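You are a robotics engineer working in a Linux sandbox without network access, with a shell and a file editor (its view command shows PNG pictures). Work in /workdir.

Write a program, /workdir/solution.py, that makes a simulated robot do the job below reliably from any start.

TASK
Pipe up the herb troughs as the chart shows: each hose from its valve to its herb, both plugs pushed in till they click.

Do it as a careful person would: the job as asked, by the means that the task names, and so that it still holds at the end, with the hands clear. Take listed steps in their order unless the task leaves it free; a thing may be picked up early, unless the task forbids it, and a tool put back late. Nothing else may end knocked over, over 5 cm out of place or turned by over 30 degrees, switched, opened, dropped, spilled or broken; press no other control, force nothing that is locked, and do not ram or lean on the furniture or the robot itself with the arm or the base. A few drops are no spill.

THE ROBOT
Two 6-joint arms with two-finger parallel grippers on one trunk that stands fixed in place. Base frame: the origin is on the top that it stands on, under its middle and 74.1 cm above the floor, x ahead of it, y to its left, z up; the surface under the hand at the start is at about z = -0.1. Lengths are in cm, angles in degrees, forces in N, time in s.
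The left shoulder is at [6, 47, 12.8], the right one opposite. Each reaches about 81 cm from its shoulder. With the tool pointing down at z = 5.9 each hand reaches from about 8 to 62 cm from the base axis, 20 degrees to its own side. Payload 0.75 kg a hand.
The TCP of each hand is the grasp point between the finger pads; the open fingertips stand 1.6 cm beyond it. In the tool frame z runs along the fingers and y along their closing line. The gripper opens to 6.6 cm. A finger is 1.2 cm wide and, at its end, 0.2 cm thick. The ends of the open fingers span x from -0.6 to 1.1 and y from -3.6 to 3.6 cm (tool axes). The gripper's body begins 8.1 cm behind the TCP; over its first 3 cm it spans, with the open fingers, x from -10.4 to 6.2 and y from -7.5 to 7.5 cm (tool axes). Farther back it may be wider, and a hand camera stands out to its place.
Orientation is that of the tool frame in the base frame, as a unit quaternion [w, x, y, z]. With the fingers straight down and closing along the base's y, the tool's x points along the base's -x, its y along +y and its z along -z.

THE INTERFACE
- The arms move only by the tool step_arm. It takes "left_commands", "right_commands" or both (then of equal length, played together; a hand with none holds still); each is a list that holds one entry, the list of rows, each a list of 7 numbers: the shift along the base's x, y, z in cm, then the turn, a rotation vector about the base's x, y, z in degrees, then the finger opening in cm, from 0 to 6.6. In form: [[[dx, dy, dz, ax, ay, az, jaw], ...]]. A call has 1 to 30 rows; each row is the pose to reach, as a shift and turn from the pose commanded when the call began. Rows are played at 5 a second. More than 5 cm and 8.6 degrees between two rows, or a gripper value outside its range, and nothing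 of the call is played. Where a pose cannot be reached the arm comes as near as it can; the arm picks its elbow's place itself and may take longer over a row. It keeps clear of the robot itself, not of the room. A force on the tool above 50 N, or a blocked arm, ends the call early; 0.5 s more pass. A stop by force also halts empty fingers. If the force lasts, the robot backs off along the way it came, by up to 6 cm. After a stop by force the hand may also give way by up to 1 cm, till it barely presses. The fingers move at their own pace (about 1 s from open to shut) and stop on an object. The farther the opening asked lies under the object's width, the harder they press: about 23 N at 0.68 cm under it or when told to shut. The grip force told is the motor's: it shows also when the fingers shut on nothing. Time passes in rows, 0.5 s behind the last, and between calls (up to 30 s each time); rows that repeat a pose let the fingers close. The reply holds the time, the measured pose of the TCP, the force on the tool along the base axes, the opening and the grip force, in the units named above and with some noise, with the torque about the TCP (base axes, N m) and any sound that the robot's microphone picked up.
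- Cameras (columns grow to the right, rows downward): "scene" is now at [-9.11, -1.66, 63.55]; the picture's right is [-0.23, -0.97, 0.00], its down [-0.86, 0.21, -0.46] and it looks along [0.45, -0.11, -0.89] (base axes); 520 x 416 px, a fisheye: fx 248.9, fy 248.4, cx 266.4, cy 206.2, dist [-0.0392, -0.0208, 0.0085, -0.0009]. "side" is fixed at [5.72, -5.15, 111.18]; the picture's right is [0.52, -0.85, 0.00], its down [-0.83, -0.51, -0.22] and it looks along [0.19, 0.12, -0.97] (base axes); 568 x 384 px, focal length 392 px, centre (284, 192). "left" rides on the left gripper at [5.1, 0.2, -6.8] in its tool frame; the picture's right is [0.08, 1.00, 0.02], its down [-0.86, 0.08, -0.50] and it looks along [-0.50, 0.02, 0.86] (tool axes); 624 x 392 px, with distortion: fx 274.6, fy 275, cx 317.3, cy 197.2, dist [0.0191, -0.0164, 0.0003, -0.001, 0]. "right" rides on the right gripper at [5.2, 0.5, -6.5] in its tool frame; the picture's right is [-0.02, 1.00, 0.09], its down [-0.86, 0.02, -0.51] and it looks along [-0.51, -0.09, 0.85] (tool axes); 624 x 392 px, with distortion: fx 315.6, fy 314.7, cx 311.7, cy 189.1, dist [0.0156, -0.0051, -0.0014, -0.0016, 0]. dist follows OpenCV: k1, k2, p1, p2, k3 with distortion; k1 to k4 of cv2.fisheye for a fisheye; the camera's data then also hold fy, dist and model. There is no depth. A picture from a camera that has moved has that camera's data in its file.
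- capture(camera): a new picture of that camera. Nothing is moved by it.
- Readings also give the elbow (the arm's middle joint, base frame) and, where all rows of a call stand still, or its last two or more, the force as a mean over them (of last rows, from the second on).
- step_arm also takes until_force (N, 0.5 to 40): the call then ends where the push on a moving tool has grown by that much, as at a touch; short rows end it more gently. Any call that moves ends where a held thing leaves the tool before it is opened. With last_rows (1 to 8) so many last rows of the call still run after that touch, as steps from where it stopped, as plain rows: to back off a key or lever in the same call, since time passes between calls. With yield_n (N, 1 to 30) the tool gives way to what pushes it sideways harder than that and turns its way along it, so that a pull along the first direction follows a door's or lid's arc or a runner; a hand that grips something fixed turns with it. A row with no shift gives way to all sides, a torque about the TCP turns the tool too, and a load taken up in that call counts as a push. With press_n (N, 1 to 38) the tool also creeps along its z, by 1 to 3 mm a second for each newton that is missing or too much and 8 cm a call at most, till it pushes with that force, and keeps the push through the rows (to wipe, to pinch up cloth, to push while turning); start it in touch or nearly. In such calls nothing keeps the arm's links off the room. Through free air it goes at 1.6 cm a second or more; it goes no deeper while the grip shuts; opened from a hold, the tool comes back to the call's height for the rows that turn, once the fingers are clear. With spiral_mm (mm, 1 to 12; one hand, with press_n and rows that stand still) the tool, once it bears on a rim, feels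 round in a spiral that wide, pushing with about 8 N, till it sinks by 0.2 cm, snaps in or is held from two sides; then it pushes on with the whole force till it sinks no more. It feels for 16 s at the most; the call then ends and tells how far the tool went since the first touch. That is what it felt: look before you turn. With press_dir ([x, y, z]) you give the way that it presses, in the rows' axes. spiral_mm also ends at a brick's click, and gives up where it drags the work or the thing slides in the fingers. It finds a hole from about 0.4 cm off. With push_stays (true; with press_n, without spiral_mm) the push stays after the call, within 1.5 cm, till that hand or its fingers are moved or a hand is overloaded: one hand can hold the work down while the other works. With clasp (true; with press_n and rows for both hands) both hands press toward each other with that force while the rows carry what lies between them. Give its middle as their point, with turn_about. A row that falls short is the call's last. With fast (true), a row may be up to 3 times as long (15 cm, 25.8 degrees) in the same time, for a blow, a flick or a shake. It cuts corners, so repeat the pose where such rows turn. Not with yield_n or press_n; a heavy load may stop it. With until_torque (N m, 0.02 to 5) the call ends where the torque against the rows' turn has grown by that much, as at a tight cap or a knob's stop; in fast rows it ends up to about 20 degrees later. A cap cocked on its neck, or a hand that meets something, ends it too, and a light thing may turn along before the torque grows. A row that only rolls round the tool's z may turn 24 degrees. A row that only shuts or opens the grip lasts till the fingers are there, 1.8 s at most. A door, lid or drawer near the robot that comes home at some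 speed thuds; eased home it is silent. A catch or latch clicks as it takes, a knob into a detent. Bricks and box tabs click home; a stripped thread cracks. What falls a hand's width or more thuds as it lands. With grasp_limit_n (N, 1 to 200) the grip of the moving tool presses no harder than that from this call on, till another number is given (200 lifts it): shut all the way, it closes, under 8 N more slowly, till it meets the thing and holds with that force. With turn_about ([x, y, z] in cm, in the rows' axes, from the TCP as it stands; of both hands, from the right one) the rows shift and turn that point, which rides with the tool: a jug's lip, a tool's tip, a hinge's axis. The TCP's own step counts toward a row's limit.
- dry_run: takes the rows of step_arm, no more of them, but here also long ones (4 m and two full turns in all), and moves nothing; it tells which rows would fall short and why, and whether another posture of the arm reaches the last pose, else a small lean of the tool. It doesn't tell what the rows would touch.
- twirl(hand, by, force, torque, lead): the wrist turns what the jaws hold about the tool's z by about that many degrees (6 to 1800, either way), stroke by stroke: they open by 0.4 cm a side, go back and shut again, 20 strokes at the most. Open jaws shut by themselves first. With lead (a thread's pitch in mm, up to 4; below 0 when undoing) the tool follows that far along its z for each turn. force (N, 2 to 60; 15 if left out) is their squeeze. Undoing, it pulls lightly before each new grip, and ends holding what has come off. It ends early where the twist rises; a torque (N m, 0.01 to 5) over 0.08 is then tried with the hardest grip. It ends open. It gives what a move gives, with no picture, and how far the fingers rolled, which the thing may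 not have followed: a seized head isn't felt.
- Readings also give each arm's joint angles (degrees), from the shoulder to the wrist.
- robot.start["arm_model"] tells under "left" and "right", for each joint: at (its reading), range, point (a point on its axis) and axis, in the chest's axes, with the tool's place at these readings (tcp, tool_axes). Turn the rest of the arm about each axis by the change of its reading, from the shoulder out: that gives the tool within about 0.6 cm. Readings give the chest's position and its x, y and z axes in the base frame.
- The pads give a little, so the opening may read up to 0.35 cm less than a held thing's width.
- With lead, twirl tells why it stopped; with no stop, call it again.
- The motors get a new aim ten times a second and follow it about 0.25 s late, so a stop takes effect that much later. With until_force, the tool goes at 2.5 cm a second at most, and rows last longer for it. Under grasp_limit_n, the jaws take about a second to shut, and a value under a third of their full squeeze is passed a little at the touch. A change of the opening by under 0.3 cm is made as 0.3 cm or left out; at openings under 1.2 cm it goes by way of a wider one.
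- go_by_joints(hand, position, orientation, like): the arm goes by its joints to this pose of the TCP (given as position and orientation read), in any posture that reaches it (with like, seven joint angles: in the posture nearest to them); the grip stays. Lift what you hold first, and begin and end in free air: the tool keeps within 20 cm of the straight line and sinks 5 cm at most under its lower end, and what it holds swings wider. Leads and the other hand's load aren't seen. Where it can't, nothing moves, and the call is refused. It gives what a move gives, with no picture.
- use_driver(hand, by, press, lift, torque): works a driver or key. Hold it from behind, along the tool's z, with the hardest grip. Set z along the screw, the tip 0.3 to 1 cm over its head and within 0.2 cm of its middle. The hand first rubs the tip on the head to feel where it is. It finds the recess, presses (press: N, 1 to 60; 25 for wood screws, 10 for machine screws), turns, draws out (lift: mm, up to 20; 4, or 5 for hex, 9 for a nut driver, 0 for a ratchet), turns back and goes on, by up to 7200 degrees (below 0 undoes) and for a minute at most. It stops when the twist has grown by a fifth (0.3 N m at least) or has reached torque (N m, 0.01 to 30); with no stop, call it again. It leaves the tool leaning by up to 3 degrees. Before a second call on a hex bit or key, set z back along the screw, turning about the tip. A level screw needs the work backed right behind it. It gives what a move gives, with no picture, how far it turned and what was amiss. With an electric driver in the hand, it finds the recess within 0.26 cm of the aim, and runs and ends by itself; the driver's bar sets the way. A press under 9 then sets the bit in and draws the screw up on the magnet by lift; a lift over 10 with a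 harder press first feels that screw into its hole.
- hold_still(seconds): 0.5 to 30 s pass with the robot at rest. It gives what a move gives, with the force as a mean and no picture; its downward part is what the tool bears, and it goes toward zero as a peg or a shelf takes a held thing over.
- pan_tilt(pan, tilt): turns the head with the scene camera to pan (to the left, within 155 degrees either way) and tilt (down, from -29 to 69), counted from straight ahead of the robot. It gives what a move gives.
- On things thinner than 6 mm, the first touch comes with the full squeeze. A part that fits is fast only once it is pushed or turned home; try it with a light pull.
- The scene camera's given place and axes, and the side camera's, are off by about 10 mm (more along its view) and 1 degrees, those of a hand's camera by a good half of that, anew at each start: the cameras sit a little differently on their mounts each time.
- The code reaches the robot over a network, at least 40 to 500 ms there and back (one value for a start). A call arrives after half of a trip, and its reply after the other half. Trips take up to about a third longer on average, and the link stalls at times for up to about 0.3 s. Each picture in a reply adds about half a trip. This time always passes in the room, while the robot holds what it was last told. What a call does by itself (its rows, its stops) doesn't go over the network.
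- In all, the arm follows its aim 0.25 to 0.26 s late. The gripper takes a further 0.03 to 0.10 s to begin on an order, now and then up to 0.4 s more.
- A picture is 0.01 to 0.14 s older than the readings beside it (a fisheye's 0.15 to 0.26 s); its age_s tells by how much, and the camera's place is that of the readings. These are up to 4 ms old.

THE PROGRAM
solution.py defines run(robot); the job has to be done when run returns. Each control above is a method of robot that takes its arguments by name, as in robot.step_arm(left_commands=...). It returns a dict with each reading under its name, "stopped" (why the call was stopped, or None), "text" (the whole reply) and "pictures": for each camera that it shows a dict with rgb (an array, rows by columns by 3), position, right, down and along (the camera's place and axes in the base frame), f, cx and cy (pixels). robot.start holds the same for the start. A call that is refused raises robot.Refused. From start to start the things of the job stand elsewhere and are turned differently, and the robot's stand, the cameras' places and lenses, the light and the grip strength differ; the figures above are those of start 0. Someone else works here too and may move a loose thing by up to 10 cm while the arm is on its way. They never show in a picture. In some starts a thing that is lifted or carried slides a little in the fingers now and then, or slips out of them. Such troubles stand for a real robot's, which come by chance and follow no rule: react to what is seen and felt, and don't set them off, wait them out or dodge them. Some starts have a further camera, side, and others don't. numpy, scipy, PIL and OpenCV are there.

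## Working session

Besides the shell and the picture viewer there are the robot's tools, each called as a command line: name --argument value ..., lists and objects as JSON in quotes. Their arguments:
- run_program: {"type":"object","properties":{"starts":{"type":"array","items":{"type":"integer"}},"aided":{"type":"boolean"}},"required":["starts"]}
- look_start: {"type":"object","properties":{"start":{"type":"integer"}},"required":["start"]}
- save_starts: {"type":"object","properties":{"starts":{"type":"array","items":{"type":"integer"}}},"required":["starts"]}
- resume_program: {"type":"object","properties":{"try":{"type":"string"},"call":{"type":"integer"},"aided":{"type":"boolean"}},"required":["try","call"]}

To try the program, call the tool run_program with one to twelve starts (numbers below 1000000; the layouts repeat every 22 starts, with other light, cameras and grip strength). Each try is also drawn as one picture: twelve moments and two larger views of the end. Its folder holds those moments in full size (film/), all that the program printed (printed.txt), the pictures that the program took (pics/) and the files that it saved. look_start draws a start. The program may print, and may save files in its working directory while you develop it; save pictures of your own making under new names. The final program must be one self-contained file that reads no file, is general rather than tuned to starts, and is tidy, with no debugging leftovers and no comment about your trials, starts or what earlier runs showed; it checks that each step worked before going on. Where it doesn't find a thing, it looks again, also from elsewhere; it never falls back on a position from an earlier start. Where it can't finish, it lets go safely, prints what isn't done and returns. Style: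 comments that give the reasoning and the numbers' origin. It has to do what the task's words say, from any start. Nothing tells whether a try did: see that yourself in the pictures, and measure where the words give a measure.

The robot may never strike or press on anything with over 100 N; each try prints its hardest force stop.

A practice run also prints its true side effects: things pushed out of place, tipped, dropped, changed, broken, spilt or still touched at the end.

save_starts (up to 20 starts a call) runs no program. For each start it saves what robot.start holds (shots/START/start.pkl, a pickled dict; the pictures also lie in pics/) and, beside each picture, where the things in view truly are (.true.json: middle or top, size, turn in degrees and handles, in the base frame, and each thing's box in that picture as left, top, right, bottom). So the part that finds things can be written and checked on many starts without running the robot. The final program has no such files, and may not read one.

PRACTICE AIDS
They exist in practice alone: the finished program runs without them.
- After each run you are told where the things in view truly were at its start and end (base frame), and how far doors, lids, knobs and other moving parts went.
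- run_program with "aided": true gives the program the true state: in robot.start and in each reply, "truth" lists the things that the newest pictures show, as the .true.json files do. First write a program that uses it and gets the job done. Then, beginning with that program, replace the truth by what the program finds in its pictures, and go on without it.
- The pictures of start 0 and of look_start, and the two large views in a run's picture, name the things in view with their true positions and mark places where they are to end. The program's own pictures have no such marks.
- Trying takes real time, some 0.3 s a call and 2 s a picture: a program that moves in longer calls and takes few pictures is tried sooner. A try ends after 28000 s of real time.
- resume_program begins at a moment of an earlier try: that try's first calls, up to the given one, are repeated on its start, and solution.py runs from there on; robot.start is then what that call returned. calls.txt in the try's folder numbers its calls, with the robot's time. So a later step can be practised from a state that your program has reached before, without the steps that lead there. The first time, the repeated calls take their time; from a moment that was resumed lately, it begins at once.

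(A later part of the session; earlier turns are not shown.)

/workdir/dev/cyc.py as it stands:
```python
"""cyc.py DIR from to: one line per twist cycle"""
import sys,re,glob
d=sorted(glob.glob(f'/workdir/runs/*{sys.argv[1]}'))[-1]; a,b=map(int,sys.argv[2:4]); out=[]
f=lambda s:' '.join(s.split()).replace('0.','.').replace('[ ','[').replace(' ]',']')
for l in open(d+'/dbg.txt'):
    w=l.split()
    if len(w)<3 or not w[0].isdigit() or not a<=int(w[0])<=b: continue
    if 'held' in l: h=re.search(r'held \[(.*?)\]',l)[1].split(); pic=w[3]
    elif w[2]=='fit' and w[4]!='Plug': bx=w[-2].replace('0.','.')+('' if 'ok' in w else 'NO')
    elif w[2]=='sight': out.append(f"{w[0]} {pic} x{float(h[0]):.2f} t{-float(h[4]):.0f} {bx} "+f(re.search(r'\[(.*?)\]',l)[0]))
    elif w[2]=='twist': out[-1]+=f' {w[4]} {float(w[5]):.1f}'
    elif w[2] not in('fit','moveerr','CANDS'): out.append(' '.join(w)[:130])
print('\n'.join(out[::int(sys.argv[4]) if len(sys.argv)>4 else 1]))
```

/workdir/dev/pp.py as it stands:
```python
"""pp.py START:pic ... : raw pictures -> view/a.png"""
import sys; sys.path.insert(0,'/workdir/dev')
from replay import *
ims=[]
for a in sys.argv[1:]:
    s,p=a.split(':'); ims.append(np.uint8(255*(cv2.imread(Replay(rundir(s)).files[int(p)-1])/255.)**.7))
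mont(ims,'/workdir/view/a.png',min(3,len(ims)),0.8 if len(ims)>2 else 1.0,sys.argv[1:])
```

```bash
cd /workdir; python3 dev/cyc.py 062_start191 330 1300 | awk '{ if ($2 ~ /^p[0-9]/) { n++; if (n%5==0) print } else print }' | cut -c1-130 | head -170
```

```text
344 p125 x0.13 t24 .97/69 [.46 -.03 -.01] d0.0 -2.5
359 p130 x0.12 t23 .92/62 [-.34 -.16 -.27]
360 769 work_in -> False
369 777 work_in roll 0
370 p135 x0.11 t23 .98/60 [-.06 .03 -.02] d-0.0 2.0
385 p140 x0.11 t23 .99/72 [.38 -.02 -.04] d3.2 2.5
400 p145 x0.11 t20 .99/74 [.6 -.01 -.04] d2.4 2.0
415 p150 x0.11 t20 .99/78 [.73 -.02 -.02] d2.3 2.0
427 929 CHECK draw_box the yellow plug at the valve block [-2.63 0.84 6.8 ]
429 p155 x0.10 t20 .99/76 [.84 -.02 -.02]
435 936 CHECK drawn [-0.35 0.08 -0.44] d2.4 3.0
436 943 heard snap
438 944 work_in -> True
444 954 FETCH the yellow plug at the long trough [42.98 -0.92 0.27]
446 969 WAY yellow p161 [0.01 0. 2.5 0. ]
446 969 PICK right yellow [43.74 -0.84 0.81 13.3 1.74] 0.00 0 42
460 985 shut 1.27
460 985 gripped 1.27 [ 0.13 0. 1.07 0. -42.22]
463 989 CONNECT the yellow plug at the long trough 7.59 [ 0.89 -20. -4. 3. ]
473 p168 x0.16 t44 .90/135 [-4. .11 2.7]
483 p173 x0.17 t43 .89/97 [-.39 .1 .05]
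484 1011 work_in roll -20
497 p178 x0.20 t43 .94/81 [.55 -.08 -.02] d0.2 2.0
507 1074 heard snap
509 1075 work_in -> True
515 1084 FETCH the blue plug at the short trough [35.02 29.65 0.24]
517 1087 WAY blue p184 [0. 0. 0. 0.]
517 1087 PICK left blue [34.8 29.63 0.75 6. -1.14] 0.00 0 35
529 1102 shut 1.25
529 1102 gripped 1.25 [ 0.07 0. 1.12 0. -35.01]
532 1105 CONNECT the blue plug at the short trough 4.28 [ 0. 0. -4. 3.]
536 p190 x-0.02 t35 1.00/76 [-3.81 -.11 2.84]
545 1118 work_in roll 0
546 p195 x-0.02 t35 .96/76 [-.13 .02 -.02] d-0.0 2.0
561 p200 x-0.03 t35 .96/78 [.43 .01 -.03] d0.1 2.0
576 p205 x-0.04 t35 .94/79 [.65 .01 -.03] d0.1 2.5
580 1213 heard snap
582 1214 work_in -> True
588 1223 FETCH the blue plug at the valve block [37.75 15.53 0.3 ]
590 1226 WAY blue p209 [0. 0. 0. 0.]
590 1226 PICK left blue [37.88 15.38 0.69 6.09 -0.45] 0.00 0 35
601 1240 shut 1.27
601 1240 gripped 1.27 [ 0.14 0. 1.13 0. -34.76]
604 1243 CONNECT the blue plug at the valve block 0.00 [ 0.37 0. -4. 3. ]
614 p217 x0.10 t35 .98/63 [-2.41 .04 -.04]
619 1258 work_in roll 0
626 p222 x0.10 t35 .94/78 [.14 -.03 -.03] d1.3 2.0
641 p227 x0.09 t34 .91/87 [.44 -.01 -.02] d2.8 2.0
656 p232 x0.08 t34 .94/88 [.56 -.01 -.02] d3.1 4.0
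671 p237 x0.07 t33 .91/93 [.75 -.01 -.01] d3.0 2.0
675 1408 heard snap
677 1410 CHECK draw_box the blue plug at the valve block [-2.07 -0.69 0.22]
683 p242 x0.06 t33 .88/94 [.82 -.02 -.01]
687 1418 CHECK drawn [-0.28 -0.26 -1.26]
687 1418 work_in -> True
693 1428 FETCH the red plug at the valve block [29.68 15.24 0.33]
695 1432 WAY red p246 [0. 0. 0. 1.]
695 1432 PICK left red [29.39 15.31 0.76 -2.32 -0.8 ] 0.00 0 35
705 1444 shut 1.25
705 1444 gripped 1.25 [ 0.17 0. 1.12 0. -34.7 ]
708 1447 CONNECT the red plug at the valve block 7.62 [ 0. 0. -4. 3.]
717 p254 x0.10 t34 .93/69 [-2.57 .01 -.07]
722 1461 work_in roll 0
729 p259 x0.10 t34 .88/50 [.13 . -.04] d1.3 2.0
744 p264 x0.09 t34 .89/53 [.32 -.04 -.04] d2.8 2.5
759 p269 x0.07 t33 .88/52 [.57 -.04 -.03] d3.0 2.0
774 p274 x0.06 t32 .84/51 [.62 -.04 -.04] d2.7 2.0
789 p279 x0.04 t31 .84/51 [.63 -.04 -.04] d2.4 3.0
804 p284 x0.02 t31 .88/51 [.63 -.04 -.03] d2.2 2.0
813 1700 CHECK draw_box the red plug at the valve block [-2.65 -0.29 8.54]
817 p289 x0.02 t31 .87/52 [.57 -.04 -.03]
827 p294 x0.01 t30 .88/51 [.52 -.05 -.02]
829 1714 CHECK drawn [-0.21 -0.21 -2.54] d2.0 3.5
841 p299 x0.01 t30 .86/51 [.63 -.04 -.04] d1.9 2.5
856 p304 x-0.00 t30 .88/52 [.63 -.04 -.02] d1.8 2.0
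871 p309 x-0.01 t30 .88/51 [.61 -.03 -.02] d1.7 2.5
886 p314 x-0.02 t29 .87/52 [.66 -.03 -.01] d1.6 2.0
901 p319 x-0.03 t30 .91/53 [.77 -.03 -.01] d1.6 3.0
904 1914 CHECK draw_box the red plug at the valve block [-2.56 -0.69 7.9 ]
912 p324 x-0.03 t30 .87/54 [.68 -.03 .01]
920 1928 CHECK drawn [-0.3 -0.26 -2.34] d1.6 3.5
923 p329 x-0.04 t30 .91/53 [.79 -.03 -.] d1.6 4.0
924 1943 heard snap
926 1944 work_in -> True
932 1954 FETCH the red plug at the short trough [22.63 31.53 0.36]
934 1963 WAY red p332 [0. 0. 0. 0.]
934 1963 PICK left red [22.77 31.75 0.8 83.23 0.58] 0.00 0 22
944 1976 shut 1.27
944 1976 gripped 1.27 [ 0.22 0. 1.03 0. -22.36]
947 1980 CONNECT the red plug at the short trough -4.28 [ 2.83 -10. -4. 3. ]
963 p341 x0.19 t22 .98/52 [-1.38 -.16 -.01]
968 2001 work_in roll -10
974 p346 x0.18 t22 .84/37 [.4 . -.01] d-0.0 2.0
984 p351 x0.16 t22 .74/38 [.67 .01 -.01] d-0.0 2.0
989 2071 heard snap
990 2071 work_in -> True
996 2081 FETCH the orange plug at the long trough [ 37.49 -29.79 0.39]
998 2083 WAY orange p356 [0. 0. 0. 0.]
998 2083 PICK right orange [ 37.76 -29.88 0.78 50.71 1.69] 0.00 0 28
1010 2099 shut 1.25
1010 2099 gripped 1.25 [ 0. 0. 1.19 0. -28.04]
1013 2103 CONNECT the orange plug at the long trough -7.59 [ 0. 0. -4. 3.]
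1018 p363 x0.00 t28 .94/48 [-3.46 . -.29]
1025 2117 work_in roll 0
1029 p368 x0.01 t28 .96/70 [.19 -.05 -.] d0.0 2.0
1039 p373 x0.05 t29 .96/75 [.6 -.06 -.01] d0.4 2.5
1044 2180 heard snap
1045 2180 work_in -> True
1051 2190 FETCH the orange plug at the valve block [ 35.04 -24.85 0.42]
1053 2192 WAY orange p378 [0. 0. 0. 0.]
1053 2192 PICK right orange [ 35.36 -24.88 0.82 47.82 1.57] 0.00 0 42
1065 2209 shut 1.27
1065 2209 gripped 1.27 [ 0.17 0. 1.07 0. -41.98]
1068 2212 CONNECT the orange plug at the valve block -7.62 [ 0.88 -20. -4. 3. ]
1084 p385 x0.17 t42 1.00/13 [-3.52 .01 -.05]
1091 2238 work_in roll -20
1095 p390 x0.18 t41 .94/32 [-.09 -.04 -.16] d-0.0 2.0
1106 p395 x0.18 t41 .97/34 [-.03 -.04 .06]
1108 2281 work_in -> False
1116 p400 x0.18 t42 1.00/23 [-.76 -.05 .11]
1117 2290 work_in roll -30
1128 p405 x0.18 t41 1.00/25 [-.1 -.02 .11] d-0.0 2.0
1138 p410 x0.18 t41 .96/23 [.02 .03 -.06] d0.1 2.5
1144 2365 work_in -> False
1148 p415 x0.18 t42 1.00/19 [-2.06 .02 .07]
1155 2376 work_in roll -30
1158 p420 x0.18 t41 1.00/19 [-.19 -.02 -.26] d-0.0 2.0
1168 p425 x0.18 t41 1.00/22 [.04 .04 -.01] d0.2 2.0
1178 p430 x0.17 t41 1.00/23 [.12 .01 -.05] d1.0 2.0
1184 2455 work_in -> False
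1184 2455 PRINT the orange plug at the valve block: the plug does not go in
1184 2455 LAY DOWN
1202 2482 FETCH the orange plug at the valve block [30.97 -8.24 0.44]
1204 2490 WAY orange p435 [0. 0. 0. 0.]
1204 2490 PICK right orange [31.19 -8.37 0.82 64.46 0.46] 0.00 0 35
1218 2508 shut 1.27
1218 2508 gripped 1.27 [ 0.16 0. 1.11 0. -35.25]
1221 2512 CONNECT the orange plug at the valve block -7.62 [ 3.84 -30. -4. 3. ]
1229 p443 x0.21 t35 .47/19NO [-3.49 .18 .1]
1236 2528 work_in roll -30
1240 p448 x0.21 t35 .65/26 [.05 -.06 -.02] d-0.0 2.0
1251 p453 x0.21 t35 .78/23 [.09 .06 .01] d0.8 2.0
1260 2597 work_in -> False
1262 p458 x0.20 t35 .83/6 [-3.72 -.22 -.34]
1271 2606 work_in roll -30
1272 p463 x0.19 t35 .73/26 [-.15 -.13 .02] d-0.0 2.0
1285 p468 x0.19 t35 1.00/15 [.04 -.28 -.74]
1287 2649 work_in -> False
1295 p473 x0.19 t35 1.00/20 [-.83 .03 -.04]
1296 2657 work_in roll -30
```

```bash
cd /workdir; cat parts/20_arm.py | sed -n 95,265p; cat parts/50_plan.py
```

```text
                self.cov[j] -= np.outer(gain, h @ self.cov[j])


class Arm:
    """Moves one soft arm and keeps its latest readings.

    The fingers are up to 1.5 cm and 6 degrees from where the motors say. That is
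    modelled as an error in each joint: a fixed part, and a part that wanders
    with the posture. Both are learnt from what the hand's camera sees.
    """

    ROW_CM, ROW_DEG, ROWS = 4.8, 8.3, 30    # within step_arm's 5 cm, 8.6 deg, 30 rows
    STIFFNESS = np.array([270, 270, 270, 90, 90, 40])   # N cm per degree, with the fingers pinned
    WANDER = np.array([0.2, 0.3, 0.3, 0.6, 0.6, 0.6])   # degrees: a few mm each at the fingers

    def __init__(self, robot, name, belief):
        self.robot, self.name, self.belief = robot, name, belief
        self.side = 1 if name == "left" else -1
        self.chain = Chain(robot.start["arm_model"][name], np.array(robot.start["chest position"]))
        self.shoulder, self.friction = self.chain.points[1], Friction(self.chain)
        self.offsets = belief.add(0, [1.0, 0.7, 0.7, 3.0, 3.0, 3.0])
        self.wander = belief.add(0, self.WANDER)
        self.mount = belief.add(0, 0.6 * CAMERA_ERROR)
        self.way = np.zeros(6)      # the way each joint was last turned
        self.heard_click, self.table_colour = False, None
        self.q_read = np.array(robot.start[name + "_joint angles"], float)[Chain.JOINTS]
        self.read(robot.start)
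        p, rot = self.aim = self.chain.pose(self.q_read)
        place, axes = camera_pose(robot.start["pictures"][name])
        self.camera = ((place - p) @ rot, rot.T @ axes)     # in the tool's frame
        self.jaw = min(self.opening, JAW_OPEN)

    @property
    def q(self):
        return self.q_read + self.belief.x[self.offsets] + self.belief.x[self.wander]

    def pose(self):
        return self.chain.pose(self.q)

    def read(self, reply):
        w, x, y, z = reply[self.name + "_orientation"]
        self.note_pose(np.array(reply[self.name + "_position"]), Rotation.from_quat([x, y, z, w]).as_matrix(),
                       np.array(reply[self.name + "_joint angles"], float)[Chain.JOINTS])
        self.opening, self.time = reply[self.name + "_opening"], reply["time"]
        heard = str(reply.get("heard"))     # a plug that is drawn out again pops
        self.heard_click = (self.heard_click or "snap" in heard or "click" in heard) and "pop" not in heard

    def note_pose(self, p, rot, near):
        # The pose is told more finely than the joint angles, so refine them by it.
        q = self.chain.solve(p, rot, near)
        q = near if q is None else q
        self.belief.fade(self.wander, np.exp(-(0.1 + abs(q - self.q_read).max()) / 60), self.WANDER)
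        self.q_read = q

    def look(self):
        picture = self.robot.capture(camera=self.name)["pictures"][self.name]
        # The arm may have crept since its last reply; the camera's place tells.
        place, axes = camera_pose(picture)
        rot = axes @ self.camera[1].T
        self.note_pose(place - rot @ self.camera[0], rot, self.q_read)
        view = View(picture, self.belief, self.mount, self)
        if self.table_colour is None:
            self.table_colour = view.table_colour
        Fingers(self).hide(view)
        return view

    def look_wide(self):
        """A picture with the fingers spread, out of the camera's way."""
        with self.opened(JAW_OPEN):
            return self.look()

    def command(self, poses, rest=2):
        """Commands straight lines through the poses (as the motors count), then rests."""
        rows = between([self.aim, *poses], self.ROW_CM, self.ROW_DEG)
        rows += [(rows or [self.aim])[-1]] * rest
        while rows:
            p0, r0 = self.aim
            # A row's turn counts from the call's start and must stay under half a turn.
            part = list(itertools.takewhile(lambda row: norm(turn_of(row[1] @ r0.T)) < 150, rows[:self.ROWS]))
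            rows = rows[len(part):]
            table = [[*map(float, p - p0), *map(float, turn_of(r @ r0.T)), float(self.jaw)] for p, r in part]
            reply = self.robot.step_arm(**{self.name + "_commands": [table]})
            self.read(reply)
            self.aim = part[-1]
            if reply["stopped"]:
                self.aim = self.chain.pose(self.q_read)
                raise Setback(f"the {self.name} arm {reply['stopped']}")
            if any("out of reach" in key for key in reply):
                # The command now stands where the arm got to; how far beyond is not told.
                self.aim = self.chain.pose(self.q_read + self.friction.lead(self.q_read, self.way))
                raise Setback(f"the {self.name} arm fell short of a pose")

    def anchor(self, pose=None):
        """Sets the commanded pose to a known one, as step_arm only takes changes. The
        arm goes there by its joints, which is safe only high up, and bends its wrist down."""
        p, rot = pose or self.aim
        x, y, z, w = Rotation.from_matrix(rot).as_quat()
        like = np.insert(self.chain.at, 2, 0.0).tolist()
        self.read(self.robot.go_by_joints(hand=self.name, position=p.tolist(), orientation=[w, x, y, z], like=like))
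        self.aim = p, rot

    def give(self, q):
        """The degrees by which each joint gives way to a newton at the fingers, along x, y and z."""
        tcp, _, points, axes = self.chain.links(q)
        return np.cross(axes, tcp - points) / self.STIFFNESS[:, None]

    def move(self, p, rot, via=(), pace=1.0, push=None):
        """Goes to a pose, allowing for the joints' errors and friction.
        push is a force (N) to exert meanwhile. It is None in free air, and only
        such moves tell anything about the friction. Returns the force that holds
        the fingers back, judged by how far the joints stay behind."""
        start = self.q_read
        track = self.chain.follow(self.q, between([self.pose(), *via, (p, rot)], 3.0 * pace, 6.0 * pace))
        if not self.chain.allows(track, 2):
            raise Setback(f"a pose is out of the {self.name} arm's reach")
        track = track - (self.q - start)
        rows = []
        for before, q in zip([start, *track], track):
            way, self.way = self.way, np.where(abs(q - before) < 0.03, self.way, np.sign(q - before))
            lead = self.friction.lead(q, self.way)
            if push is not None:
                # Just aiming deeper would push away from the shoulder, as the arm is
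                # seven times stiffer that way than across; so each joint gets its share.
                lead += self.give(q) @ push
            if pace < 1 and (way != self.way).sum() > bool(rows):
                # Joints that turn back take up their lead first, or the wrist would run ahead.
                rows.append(self.chain.pose(before + lead))
            rows.append(self.chain.pose(q + lead))
        self.command(rows)
        if push is None:
            seen = q + lead - self.q_read
            usable = (self.way * (self.q_read - start) > 0.1) | (self.way * (seen - lead) > 0)
            self.friction.learn(self.q_read, self.way, seen, usable, abs(q - start)[:3].max())
        return np.linalg.lstsq(self.give(q), q - self.q_read, rcond=None)[0]

    def tow(self, poses, step, most, push=None):
        """Goes through the poses in steps, but turns back where a hose holds the fingers
        with over most N: it would drag a box along. A free move reads up to 2 N, seldom
        more, so a second reading has to agree. Tells whether it got through."""
        steps = [self.pose(), *between([self.pose(), *poses], step, 30)]
        for before, pose in zip(steps, steps[1:]):
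            way = unit(pose[0] - before[0]) * [1, 1, 0]
            if all(self.move(*pose, push=push) @ way > most for _ in range(2)):
                self.move(*before, push=GENTLY)
                return False
        return True

    def settle(self, p, rot):
        """Goes to a pose, and corrects till it is within a millimetre."""
        for _ in range(3):
            at, axes = self.pose()
            if norm(at - p) < 0.1 and norm(turn_of(axes @ rot.T)) < 1.5:
                break
            self.move(p, rot, pace=0.3)
            if norm(self.pose()[0] - p) > 0.9:      # a free arm misses by 0.6 cm at most
                raise Setback("something is in the hand's way")

    def set_jaw(self, jaw):
        if jaw != self.jaw:
            self.jaw = jaw
            self.command([], rest=4)

    @contextlib.contextmanager
    def opened(self, jaw):
        """Has the fingers at another opening than the usual one for a while."""
        try:
            yield self.set_jaw(jaw)
        finally:
            self.set_jaw(JAW)


# ---------------------------------------------------------------------------
# Choosing postures and ways that keep clear of the room
# ---------------------------------------------------------------------------
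# Balls (x, y, z, radius; tool frame) that cover the nearly shut fingers, and the
# hand: the fingers' rail, motor, camera, the bracket opposite it, and the wrist.
FINGERS = np.array([[x * front, y * side, z, r] for front in (1, -1) for side in (1, -1) for x, y, z, r in
                    [(0.2, 1.1, 1.1, 0.5), (0.5, 1.5, -0.7, 0.8), (0.8, 2.0, -2.4, 1.15),
                     (1.0, 2.5, -4.4, 1.6), (1.0, 3.0, -6.4, 2.0)]])
HAND = np.array([[0, 5.3, -9, 2.9], [0, -5.3, -9, 2.9], [0, 0, -11, 3.5], [5.3, 0, -7.6, 1.7],
                 [-6.5, 0, -11.5, 2.7], [-9.5, 0, -12, 3.0], [0, 0, -15, 3.5], [0, 0, -19, 4.3]])
PADDING = 0.4                           # by about so much the hand's balls are too large
MARGIN = 1.2                            # things that the hand's camera doesn't measure are known no better
CARRY = 3.0                             # a carried plug's height above the sockets
LEASH = 31.0                            # any hose spans this: the shortest is 40 cm long, and bends at both ends


def backed(p, rot, by=4.0):
    """A hand's pose, drawn back along its fingers."""
    return p - by * rot[:, 2], rot


def plug_axes(yaw, pitch, roll):
    return turn([0, 0, yaw]) @ turn([0, -pitch, 0]) @ turn([roll, 0, 0])


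def grip_pose(place, yaw, tilt, roll=0.0, pitch=0.0):
    """The hand's pose for a plug. The fingertips reach down to half a millimetre
    above its underside, and the pads cross it a little ahead of its middle,
    which leaves the spigot less leverage to tip it in the grip."""
    sin, cos = np.sin(np.radians(tilt)), np.cos(np.radians(tilt))
    height = FINGER_END * cos + max(0.6 * sin, -0.4 * sin) - BODY_R + 0.05
    axes = plug_axes(yaw, pitch, roll)
    return place + axes @ [0.15 - height * sin / cos, 0, height], axes @ attitude(0, tilt)


class Planner:
    """Rates postures, and finds ways between them."""

    def __init__(self, boxes, chart, plug):
        self.boxes, self.chart, self.plug = boxes, chart, plug
        self.tether = None      # where the plug's hose is fixed, if its other end is connected

    def without(self, box):
        return Planner([other for other in self.boxes if other is not box], self.chart, self.plug)

    def obstacles(self):
        """Origins, axes, lower and upper corners of the blocks to keep out of."""
        level = self.chart.level_frame()
        # The chart stands in the middle of a niche 122 cm wide.
        blocks = [(self.chart.frame(), cuboid([-0.3, 30], 22 * SIGNS, [-0.7, 31])),
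                  (level, cuboid([14, 40], [-70, 70], [-20, 90])),
                  ((np.zeros(3), np.eye(3)), cuboid([-12, 5], [-5, 5], [-5, 75]))]      # the robot's trunk
        for side in (1, -1):
            blocks += [(level, part * [1, side, 1]) for part in (cuboid([-90, 40], [60, 90], [-20, 90]), Chart.POST)]
        for box in self.boxes:
            # Behind a plug that is in, the hose is still stiff where it begins to droop.
            plugs = [cuboid([-FACE - length, -FACE], y + radius * SIGNS, SOCKET_Z - droop + radius * SIGNS)
                     for y in box.filled for length, radius, droop in ((3.4, 0.6, 0), (6, 0.3, 0.5))]
            blocks += [((box.frame()[0], turn([0, 0, box.yaw])), part * box.belief.size) for part in box.bulk + plugs]
        return [np.array(column) for column in zip(*[(*frame, c.min(axis=0), c.max(axis=0)) for frame, c in blocks])]

    def gaps(self, points):
        origins, axes, low, high = self.obstacles()
        local = np.einsum("nbi,bij->nbj", points[:, None] - origins, axes)
        return norm(local - np.clip(local, low, high)).min(axis=1)

    def span(self, places):
        """How far the plug's hose has to reach from its fixed end."""
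        return 0.0 if self.tether is None else norm(places - self.tether)

    def clearance(self, arm, track, margin=0.0, load=()):
        """The least room, less the margin, that the fingers with their load
        (more balls) have along a track, and that the rest of the arm has."""
        balls, centres = np.vstack([*load, FINGERS, HAND]), []
        for q in track:
            tcp, tool, joints, _ = arm.chain.links(q)
            centres.append(np.vstack([tcp + balls[:, :3] @ tool.T, np.linspace(joints[4], joints[2], 6)]))
        centres, hand = np.array(centres), slice(len(balls) - len(HAND), len(balls))
        gaps = self.gaps(centres.reshape(-1, 3)).reshape(len(track), -1) - np.reshape(margin, (-1, 1))
        # The robot keeps the hand out of a drum round the arm's foot (sounded with dry_run).
        aside, above = norm(centres[:, hand, :2] - arm.chain.points[0, :2]), centres[:, hand, 2]
        drum = np.hypot(np.maximum(aside - 13, 0), np.maximum(above - 11.5, 0))
        gaps[:, hand] = np.min([gaps[:, hand], drum, above - arm.belief.table], axis=0)
        room = gaps.min(axis=0) - np.r_[balls[:, 3], np.full(5, 3.5), 6.0]      # forearm and elbow
        return room[:hand.start].min(), room[hand.start:].min()

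    def strain(self, arm, track, margin):
        """0 for easy postures, a few units for awkward ones, inf for impossible ones."""
        if not arm.chain.allows(track, 6):
            return np.inf
        fingers, hand = self.clearance(arm, track, margin)
        stretch = max(map(arm.chain.stretch, track))
        if fingers < 0 or hand < -PADDING or stretch > 59.7:
            return np.inf
        straight_wrist = ramp(abs(track[:, 4]).min(), 22, 4)    # there its rolling joints must spin
        return (2 * ramp(hand, 1.5, 0) + 2 * ramp(hand, 0, -PADDING) + 2 * ramp(stretch, 56, 60)
                + 4 * straight_wrist ** 2 + ramp(abs(track[:, 3]).max(), 100, 170))

    def rate(self, arm, poses, margin=MARGIN):
        """The strain of a short run of poses, in the posture with the wrist bent down."""
        shoulder, (p, rot) = arm.chain.points[0], poses[0]
        swing = wrap(yaw_of(p - 20 * rot[:, 2] - shoulder) - yaw_of(arm.chain.tcp - shoulder))
        q = arm.chain.at + [swing * arm.chain.axes[0, 2], 0, 0, 0, 0, 0]
        lead_in = arm.chain.follow(q, between([arm.chain.pose(q), poses[0]], 15, 25))
        if lead_in is None:
            return np.inf
        return self.strain(arm, arm.chain.follow(wrap(lead_in[-1]), poses), margin)

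    def route(self, arm, goal):
        """Poses to pass on the way to the goal: none if the straight line is
        free, else the shortest detour. Height counts double, since lifting a
        plug drags its hose about. None if there is no way."""
        (p0, r0), (p1, r1) = arm.pose(), goal
        halfway = turn(turn_of(r1 @ r0.T) / 2) @ r0
        middles = (p0 + p1) / 2 + cuboid([6, 0, -6, -12, -20], [-16, -8, 0, 8, 16], [0, 6, 13])
        detour = norm(middles - p0) + norm(middles - p1) + middles[:, 2]
        middles = middles[np.argsort(detour)]
        high = [np.r_[p[:2], max(p[2], 22.0)] for p in (p0, p1)]
        options = [[], *([(middle, halfway)] for middle in middles), [(p0 + 6 * UP, r0), (p1 + 6 * UP, r1)],
                   [(high[0], r0), (high[1], r1)]]
        # The wrist may have to turn the long way round.
        options += [[(high[0], r0), ((high[0] + high[1]) / 2, attitude(yaw, 0)), (high[1], r1)] for yaw in (0, 90, -90)]
        load = ()
        if self.plug.arm is arm:
            load = np.c_[(self.plug.world(cuboid([-2, 0.7, 2], [0], [0])) - p0) @ r0, [0.4, 0.7, 0.2]]
            leash = max(self.span(p0), self.span(p1), LEASH) + 1      # no detour may draw the hose taut
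            options = [via for via in options if all(self.span(p) < leash for p, _ in via)]
        ways = []
        for via in options:
            poses = between([(p0, r0), *via, goal], 3.0, 6.0)
            track = arm.chain.follow(arm.q, poses)
            if not arm.chain.allows(track, 5) or abs(np.diff([arm.q, *track], axis=0)).max() > 35:
                continue
            # A moving arm strays by a centimetre or two. The first step is
            # excused: the hand may start close to something.
            first = int(len(track) > 1)
            stray = [0.25 * max(min(norm(p - p0) - 3, norm(p - p1)), 0) for p, _ in poses[first:]]
            for margin in (0.0, 0.6, 1.4, 2.9):
                fingers, hand = self.clearance(arm, track[first:], np.minimum(stray, margin), load)
                if fingers < 0 or hand < -PADDING:
                    break
                ways.append((margin, via))
            else:
                return via
        return max(ways, key=lambda way: way[0], default=(0, None))[1]

    def go(self, arm, goal):
        via = self.route(arm, goal)
        if via is None:
            raise Setback(f"the {arm.name} arm finds no free way")
        arm.move(*goal, via=via)

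    def back_off(self, arm):
        """Makes the small turn of the joints that gains the most room and height."""
        def gain(step):
            return np.minimum(self.clearance(arm, [arm.q + step]), 4).sum() + 0.5 * arm.chain.pose(arm.q + step)[0][2]

        steps = itertools.product(*[(0, -3, 3)] * 3, [0], (0, -6, 6), [0])
        step = max((step for step in steps if arm.chain.allows(arm.q_read + step, 0)), key=gain, default=0)
        arm.command([arm.chain.pose(arm.q_read + step)])
```

```bash
cd /workdir; python3 dev/cyc.py 062_start191 1068 1184 | cut -c1-130; grep -E "^(109[1-9]|11[0-8][0-9]) " runs/062_start191/dbg.txt | grep " fit " | grep -v Plug | cut -c1-150 | awk 'NR%3==0' | head -20; python3 dev/pp.py 191:389 191:395 191:410 191:430
```

```text
1068 2212 CONNECT the orange plug at the valve block -7.62 [ 0.88 -20. -4. 3. ]
1082 p384 x0.17 t42 .93/74 [-4.1 .14 2.99]
1084 p385 x0.17 t42 1.00/13 [-3.52 .01 -.05]
1086 p386 x0.17 t42 .87/23 [-2.27 .18 .09]
1088 p387 x0.17 t41 .85/26 [-1.29 .08 -.03]
1090 p388 x0.18 t41 .89/28 [-.82 -.04 .01]
1091 2238 work_in roll -20
1092 p389 x0.18 t41 .91/35 [-.08 .02 .01] d-0.0 2.0
1095 p390 x0.18 t41 .94/32 [-.09 -.04 -.16] d-0.0 2.0
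1098 p391 x0.18 t41 .97/34 [-.09 -.05 .1] d-0.0 2.0
1100 p392 x0.18 t41 .96/28 [-.23 -.21 -.25] d-0.0 2.0
1102 p393 x0.18 t41 .94/33 [-.07 -.06 .05] d-0.0 2.0
1104 p394 x0.18 t41 .94/34 [-.06 -.05 -.15] d-0.0 2.0
1106 p395 x0.18 t41 .97/34 [-.03 -.04 .06]
1107 p396 x0.18 t41 .94/34 [-.08 -.02 .07]
1108 2281 work_in -> False
1110 p397 x0.18 t41 .67/12 [-3.3 . .32]
1112 p398 x0.18 t42 .81/16 [-2.34 -.03 .12]
1114 p399 x0.18 t42 1.00/22 [-1.34 -.08 .1]
1116 p400 x0.18 t42 1.00/23 [-.76 -.05 .11]
1117 2290 work_in roll -30
1118 p401 x0.18 t41 1.00/23 [-.2 -.06 .06] d-0.0 2.0
1121 p402 x0.18 t41 1.00/23 [-.02 -.03 -.04] d-0.0 2.0
1124 p403 x0.18 t41 1.00/24 [-.04 .01 .06] d-0.0 2.0
1126 p404 x0.18 t41 1.00/22 [-.07 -.01 -.1] d-0.0 2.5
1128 p405 x0.18 t41 1.00/25 [-.1 -.02 .11] d-0.0 2.0
1130 p406 x0.18 t41 1.00/23 [.04 .02 -.06] d0.3 2.0
1132 p407 x0.18 t41 .96/24 [.03 .02 -.] d0.2 2.0
1134 p408 x0.18 t41 1.00/23 [.01 .03 -.07] d0.1 2.5
1136 p409 x0.18 t41 1.00/24 [-. .03 -.] d-0.0 2.0
1138 p410 x0.18 t41 .96/23 [.02 .03 -.06] d0.1 2.5
1140 p411 x0.18 t41 .96/25 [-. . .03] d-0.0 2.0
1142 p412 x0.18 t41 1.00/23 [.03 -. -.07]
1143 p413 x0.19 t42 .92/25 [-.03 .02 -.07]
1144 2365 work_in -> False
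1146 p414 x0.18 t42 .80/15 [-3.43 -.05 -.45]
1148 p415 x0.18 t42 1.00/19 [-2.06 .02 .07]
1150 p416 x0.17 t42 1.00/21 [-1.21 .1 -.14]
1152 p417 x0.17 t41 .94/17 [-.86 -.15 -.19]
1154 p418 x0.18 t42 1.00/19 [-.42 .13 -.2]
1155 2376 work_in roll -30
1156 p419 x0.18 t41 1.00/20 [-.13 .14 -.08] d-0.0 2.0
1158 p420 x0.18 t41 1.00/19 [-.19 -.02 -.26] d-0.0 2.0
1160 p421 x0.19 t42 1.00/23 [-.1 .06 -.05] d-0.0 2.0
1162 p422 x0.19 t41 1.00/23 [-.04 -. -.04] d-0.0 2.0
1164 p423 x0.19 t41 1.00/23 [-.04 .05 -.04] d-0.0 2.0
1166 p424 x0.18 t41 1.00/23 [-.02 . -.05] d-0.0 2.5
1168 p425 x0.18 t41 1.00/22 [.04 .04 -.01] d0.2 2.0
1170 p426 x0.18 t41 1.00/23 [.06 .01 -.06] d0.6 2.5
1172 p427 x0.18 t41 .95/21 [.04 .05 -.06] d0.4 2.0
1174 p428 x0.18 t41 .95/20 [.06 .04 -.05] d0.5 2.5
1176 p429 x0.17 t41 .96/23 [.11 .01 -.03] d1.0 2.5
1178 p430 x0.17 t41 1.00/23 [.12 .01 -.05] d1.0 2.0
1180 p431 x0.17 t41 1.00/23 [.12 -.01 -.04] d1.1 2.5
1182 p432 x0.17 t41 1.00/23 [.08 .02 -.05]
1183 p433 x0.17 t41 .96/24 [.03 .02 -.05]
1184 2455 work_in -> False
1184 2455 PRINT the orange plug at the valve block: the plug does not go in
1184 2455 LAY DOWN
1098  2254       fit p391 valve block ok 0.97/34 z1.0 
1104  2273       fit p394 valve block ok 0.94/34 z0.9 
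1110  2283       fit p397 valve block ok 0.67/12 z0.2 
1116  2289       fit p400 valve block ok 1.00/23 z0.2 
1124  2307       fit p403 valve block ok 1.00/24 z1.3 
1130  2326       fit p406 valve block ok 1.00/23 z0.4 
1136  2344       fit p409 valve block ok 1.00/24 z1.0 
1142  2363       fit p412 valve block ok 1.00/23 z0.7 
1148  2368       fit p415 valve block ok 1.00/19 z1.1 
1154  2374       fit p418 valve block ok 1.00/19 z0.7 
1160  2389       fit p421 valve block ok 1.00/23 z0.8 
1166  2406       fit p424 valve block ok 1.00/23 z0.8 
1172  2423       fit p427 valve block ok 0.95/21 z1.0 
1178  2441       fit p430 valve block ok 1.00/23 z0.6 
1183  2452       fit p433 valve block ok 0.96/24 z0.4 
```

View /workdir/view/a.png

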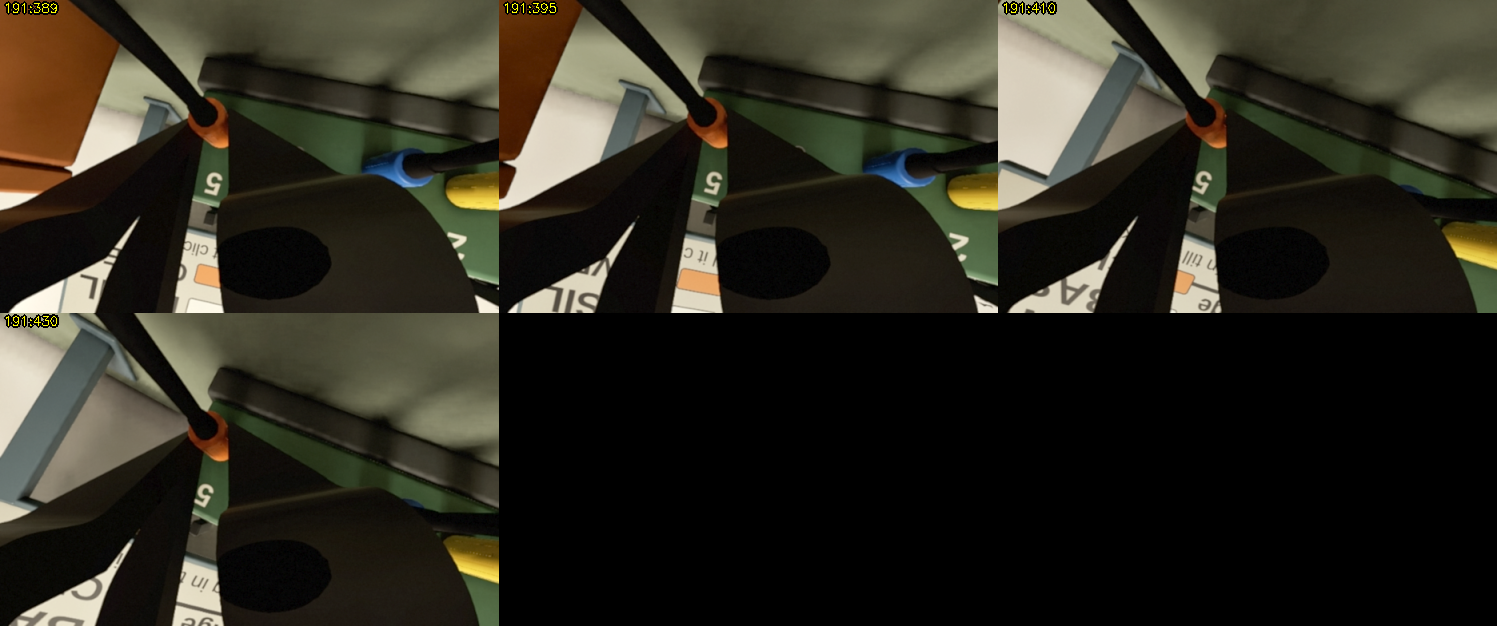

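```bash
cd /workdir; cat dev/o_room2.py | head -50; cat dev/fake.py | head -40; sed -n 1,128p parts/60_job.py; sed -n 268,352p parts/60_job.py
```

```text
from fake import *
for s in map(int,sys.argv[1:]):
    J=job(s); t=time.process_time(); b=J.block
    if s==19: J.belief.x[J.chart.pose]=[62.3,4.5,12.6,1]
    J.make_room(J.ends); print(s,b.aside,round(time.process_time()-t))
    g=J.block_grip(b.way_back); print('  grip',g and (g[0].name,*g[1:]))
    J.belief.x[b.pose]+=b.aside; out=[]; ends=J.ends[:]
    while ends:
        h=[max(J.hindrance(e),1.5) for e in ends]; ok=[e for e,x in zip(ends,h) if x==min(h)]
        ok=[e for e in ok if J.twin(e).filled] or [e for e in ok if J.twin(e) in ok] or ok
        e=max(ok,key=J.hindrance); g=J.grips_for(e)
        out.append(f"{e.colour[0]}{e.box.name[0]}:{g[0][0]:.1f}{g[0][1].name[0]}{g[0][2]}/{J.approach(g[0][1],e,g[0][2])[1]}({len(ok)})" if g else e.colour[0]+':NONE'); e.box.filled.add(e.y); ends.remove(e)
    print('  ',*out,flush=True)
import sys,time,glob,os; sys.path.insert(0,'/workdir/dev')
from data8 import *
def layouts():
    f='/workdir/dev/layouts.pkl'; LY=pickle.load(open(f,'rb')) if os.path.exists(f) else {}
    for d in sorted(glob.glob('/workdir/runs/*_start*')):
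        s=int(d.split('start')[-1])%22
        if s in LY or int(d.split('/')[-1][:3])<21 or not os.path.exists(d+'/log.pkl'): continue
        B={}
        for e in pickle.load(open(d+'/log.pkl','rb'))['log'][:50]:
            for t in e.get('o',{}).get('truth',[]):
                if t['name'] in('short herb trough','long herb trough','valve block'): B[t['name'][0]]=(t['centre'],wrap(t['yaw']+90),t['size'])
        if len(B)==3: LY[s]=B
    pickle.dump(LY,open(f,'wb')); return LY
LY=layouts()
CH={0:(53.9,2.5),2:(60,0),3:(60.9,1.4),4:(58.6,1.9),5:(59,-1.2),6:(61.6,-2.2),7:(61.5,5.4),8:(59.1,3.8),9:(62,-1.5),10:(61.9,1.8),11:(56.9,1.2),13:(49.6,4.5),14:(59.5,0),15:(54.8,2.6),16:(56.7,4.6),17:(61.2,3),18:(57.6,11),20:(56.4,-2.8),21:(60,-3.3)}
def job(s):
    rb=Fake(pickle.load(open(f'/workdir/shots/{s}/start.pkl','rb'))); J=Job(rb); L=LY[s%22]; b=J.belief
    for box in J.boxes: c,y,size=L[box.name[0]]; b.x[box.pose]=[c[0],c[1],y]
    b.x[b.room]=[-.4,L['l'][2][0]/24.]
    b.x[J.chart.pose]=[*CH.get(s%22,(57.5,0)),12.6,0]
    l,sh,v=J.boxes
    J.ends=[End(c,v,y) for c,y in zip(COLOURS,v.sockets)]+[End(c,*e) for c,e in zip(COLOURS,[(sh,-4.28),(l,7.59),(sh,4.28),(l,0.),(l,-7.59)])]
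    return J
# ---------------------------------------------------------------------------
# Looking round
# ---------------------------------------------------------------------------
class End:
    """One of the ten connections to make."""

    def __init__(self, colour, box, y):
        self.colour, self.box, self.y = colour, box, y
        self.clicked = False
        self.pulled = False     # its plug has just been pulled clear by the hose
        self.setbacks = self.misses = 0
        self.tried = []         # the grips (arm, tilt) with which it was brought to the socket

    def __str__(self):
        return f"the {self.colour} plug at the {self.box.name}"

    @property
    def filled(self):
        return self.y in self.box.filled

    @filled.setter
    def filled(self, filled):
        (self.box.filled.add if filled else self.box.filled.discard)(self.y)

    @property
    def margin(self):
        """The room to leave round the hand when taking its plug; less once nothing else has worked."""
        return MARGIN * ramp(self.setbacks, 5, 2)

    @contextlib.contextmanager
    def supposed(self, filled):
        """Plans as if the socket were filled, or free."""
        truly, self.filled = self.filled, filled
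        yield
        self.filled = truly

    def seat(self, depth=SEATED):
        """Where the barrel's middle is when the spigot's end is that deep in the socket."""
        return self.box.world([depth - TIP - FACE, self.y, SOCKET_Z])

    def aim(self, depth):
        """Where to steer the spigot's end (in, left, up); after a miss, a little off."""
        return np.r_[depth, [(0, 0), (0, 0.15), (0, -0.15), (0.15, 0), (-0.15, 0)][self.misses % 5]]


class Site:
    """The robot at its table, and what it knows about the things there."""

    def __init__(self, robot):
        self.robot, self.belief = robot, Belief()
        self.arms = [Arm(robot, name, self.belief) for name in ("left", "right")]
        self.head = self.belief.add(0, CAMERA_ERROR)
        self.troughs = [Box(self.belief, "long trough", 11.79, (7.59, 0.0, -7.59)),
                        Box(self.belief, "short trough", 8.51, (4.28, -4.28))]
        self.block = Box(self.belief, "valve block", 9.59, (7.62, 3.81, 0.0, -3.81, -7.62))
        self.boxes = [*self.troughs, self.block]
        self.chart, self.plug = Chart(self.belief), Plug(self.belief)
        for box in self.boxes:
            box.others = [other for other in (*self.boxes, self.chart) if other is not box]
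        self.planner = Planner(self.boxes, self.chart, self.plug)
        self.ends, self.scene = [], None

    @staticmethod
    def rest_pose(arm, tilt=10):
        """High and to the side, out of the scene camera's and the other arm's way."""
        return np.array([32.0, 38.0 * arm.side, 28.0]), attitude(0, tilt)

    def park(self, arm):
        rest = self.rest_pose(arm)
        if norm(arm.pose()[0] - rest[0]) < 4:
            return
        for _ in range(16):
            try:
                if arm.pose()[0][2] < self.belief.table + 4:
                    arm.move(*backed(*arm.pose()))
                arm.set_jaw(JAW)
                self.planner.go(arm, rest)
                return arm.anchor()
            except Setback:     # it is close to something, or its wrist is awkwardly bent
                with contextlib.suppress(Setback, self.robot.Refused):
                    if arm.pose()[0][2] > 24 and min(self.planner.clearance(arm, [arm.q])) > 2:
                        return arm.anchor(rest)
                with contextlib.suppress(Setback):
                    self.planner.back_off(arm)
        raise Setback(f"the {arm.name} arm cannot get clear")

    def use(self, arm):
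        """Only one arm works at a time."""
        self.park(self.arms[arm is self.arms[0]])
        return arm

    def nearer_arm(self, place):
        return self.arms[int(place[1] < 0)]

    def find_fingers(self, arm):
        """Swings the arm aside above all things, and learns how its camera sits,
        from the fingertips against the table."""
        (p, rot), rest = arm.pose(), self.rest_pose(arm)
        # It rises over the first quarter of the way: an arm that starts stretched cannot go straight up.
        arm.move(*rest, via=[(p + (rest[0] - p) * [0.25, 0.25, 1], rot)])
        arm.anchor()
        for jaw in (JAW_OPEN, JAW):
            arm.set_jaw(jaw)
            for tilt in (-15, -25, -5):
                arm.move(*self.rest_pose(arm, tilt))
                if learn(arm.look(), Fingers(arm), met=0.8):
                    break
        arm.move(*self.rest_pose(arm))

    def table_top(self, view):
        """The scene picture's pixels in which something may stand on the table."""
        origin, axes = self.chart.level_frame()
        along = np.linspace(-57, 57, 9)
        outline = np.vstack([cuboid([3 - origin[0]], along, [-Chart.RAISED]), cuboid([12], along, [-6])])
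        board = self.chart.world(cuboid([0], np.linspace(-22, 22, 5), [0, 31]))
        return view.fill(origin + outline @ axes.T) & ~view.fill(board, 1)

    def open_ground(self, view):
        """The pixels in which a loose plug may lie."""
        allowed = ~view.hidden if view.arm else self.table_top(view)
        parts = [box.world(part) for box in self.boxes for part in box.bulk]
        parts += [self.chart.world(cuboid([0, 12], [15 * side, 19.5 * side], [-13.5, 0])) for side in (1, -1)]
        parts += [end.seat() + 1.15 * Plug.BARREL @ end.box.frame()[1].T for end in self.ends if end.filled]
        for corners in parts:
            if ((corners - view.p) @ view.rot[:, 2]).min() > 1:
                allowed = allowed & ~view.fill(corners, 2)
        return allowed

class Handling(Site):
    BARRED = 20     # the strain counted for a socket that no hand can get at

    def __init__(self, robot):
        super().__init__(robot)
        self.approaches, self.planned_for = {}, 0.0     # kept while the boxes stay in these poses

    def twin(self, end):
        """The connection at the other end of the same hose."""
        return next(other for other in self.ends if other.colour == end.colour and other is not end)

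    def neighbours(self, end):
        """The connections that are within a finger's reach of this one."""
        return [other for other in self.ends if other.box is end.box and 0 < abs(other.y - end.y) < 5]

    def approach(self, arm, end, tilt):
        """The best way to a socket with a grip of that tilt. Rolling the hand about
        the plug brings the wrist nearer to the shoulder, or away from a neighbour.
        It needs 10 degrees either way to twist, better 20."""
        def pose(roll, depth=SEATED, lift=0.0):
            return grip_pose(end.seat(depth) + lift * UP, end.box.yaw, tilt, roll)

        def rated(cost, roll, standoff, lift):
            # The socket shows best from afar and above, but another box may stand there.
            cramped = 8 * ramp(self.planner.gaps(end.seat(standoff - TIP)[None])[0], 2.5, 0)
            strain = self.planner.rate(arm, [pose(roll, standoff, lift), pose(roll, standoff + 0.5), pose(roll)], 0)
            poor_sight = 0.7 * (4 + standoff) + 0.3 * (CARRY - lift)
            return Approach(cost + 0.5 * strain + cramped + poor_sight, roll, standoff, lift)

        poses = np.array([self.belief.x[box.pose] for box in self.boxes])
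        if (abs(poses - self.planned_for) > 0.5 * Box.SWAY).any():
            self.approaches, self.planned_for = {}, poses
        key = arm, end, tilt, *(other.filled for other in self.neighbours(end))
        if key not in self.approaches:
            with end.supposed(filled=False):
                rolls = np.arange(-60, 61, 10)
                seated = np.array([self.planner.rate(arm, [pose(roll)], 0) for roll in rolls])
                costs = (ndimage.maximum_filter(seated, 3) + 0.3 * ndimage.maximum_filter(seated.clip(0, 4), 5)
                         + (rolls / 30) ** 2)
                options = [rated(cost, roll, standoff, lift)
                           for cost, roll in cheapest(zip(costs[1:-1], rolls[1:-1]))[:3]
                           for standoff, lift in ((-4, CARRY), (-4, 0.7), (-2.3, 2))]
            self.approaches[key] = min(options, default=Approach(np.inf, 0, 0, 0))
        return self.approaches[key]

    def grip_strain(self, end, place, yaw, arm, tilt, roll=0.0):
        """The strain of coming down on a lying plug and lifting it."""
        p, rot = grip_pose(place, yaw, tilt, roll)
        poses = [(p - back * heading(yaw) + lift * UP, rot) for back, lift in ((4, 8), (2, 3), (0, 0), (0, 7))]
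        return self.planner.rate(arm, poses, end.margin)

    def grips_for(self, end):
        """(strain, arm, tilt) of the grips that serve for pushing the plug in, the easiest first.
        At 35 degrees the camera sights well along the plug, and the fingers still clear the table."""
        grips = itertools.product(self.arms, (35, 28, 42, 22, 17, 48))
        return cheapest((self.approach(arm, end, tilt).strain + ((tilt - 35) / 14) ** 2 + end.tried.count((arm, tilt))
                         + norm(end.seat() - arm.shoulder) / 30, arm, tilt) for arm, tilt in grips)

    def plan(self, end, place, yaw, roll=0.0):
        """(arm, tilt) of a grip that serves both for picking the plug up and for pushing it in.
        A strained arm shakes the box, so it had better hand the plug over to the other."""
        grips = self.grips_for(end)
        options = [(strain + self.grip_strain(end, place, yaw, arm, tilt, roll), arm, tilt)
                   for strain, arm, tilt in grips if strain < grips[0][0] + max(2.5, 3 * end.setbacks - 3)]
        return next((option[1:] for option in cheapest(options)), None)

    def taker(self, end):
        """The arm that best pushes the plug in."""
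        return next((grip[1] for grip in self.grips_for(end)), self.nearer_arm(end.seat()))

    def least_strain(self, end):
        return min([self.BARRED] + [grip[0] for grip in self.grips_for(end)])

    def hindrance(self, end):
        """By how much the plug, once it is in, would strain the way to the free sockets beside it."""
        free = [other for other in self.neighbours(end) if not other.filled]
        with end.supposed(filled=True):
            hindered = sum(map(self.least_strain, free))
        return hindered - sum(map(self.least_strain, free))

    def any_grip(self, end, place, yaw):
        """(arm, tilt) of a grip that at least serves to lay the plug down elsewhere."""
        grips = itertools.product(self.arms, (20, 10, 0, 30, -15, 45, -30))
        options = [(self.grip_strain(end, place, yaw, arm, tilt) + abs(tilt - 15) / 20, arm, tilt)
                   for arm, tilt in grips]
```

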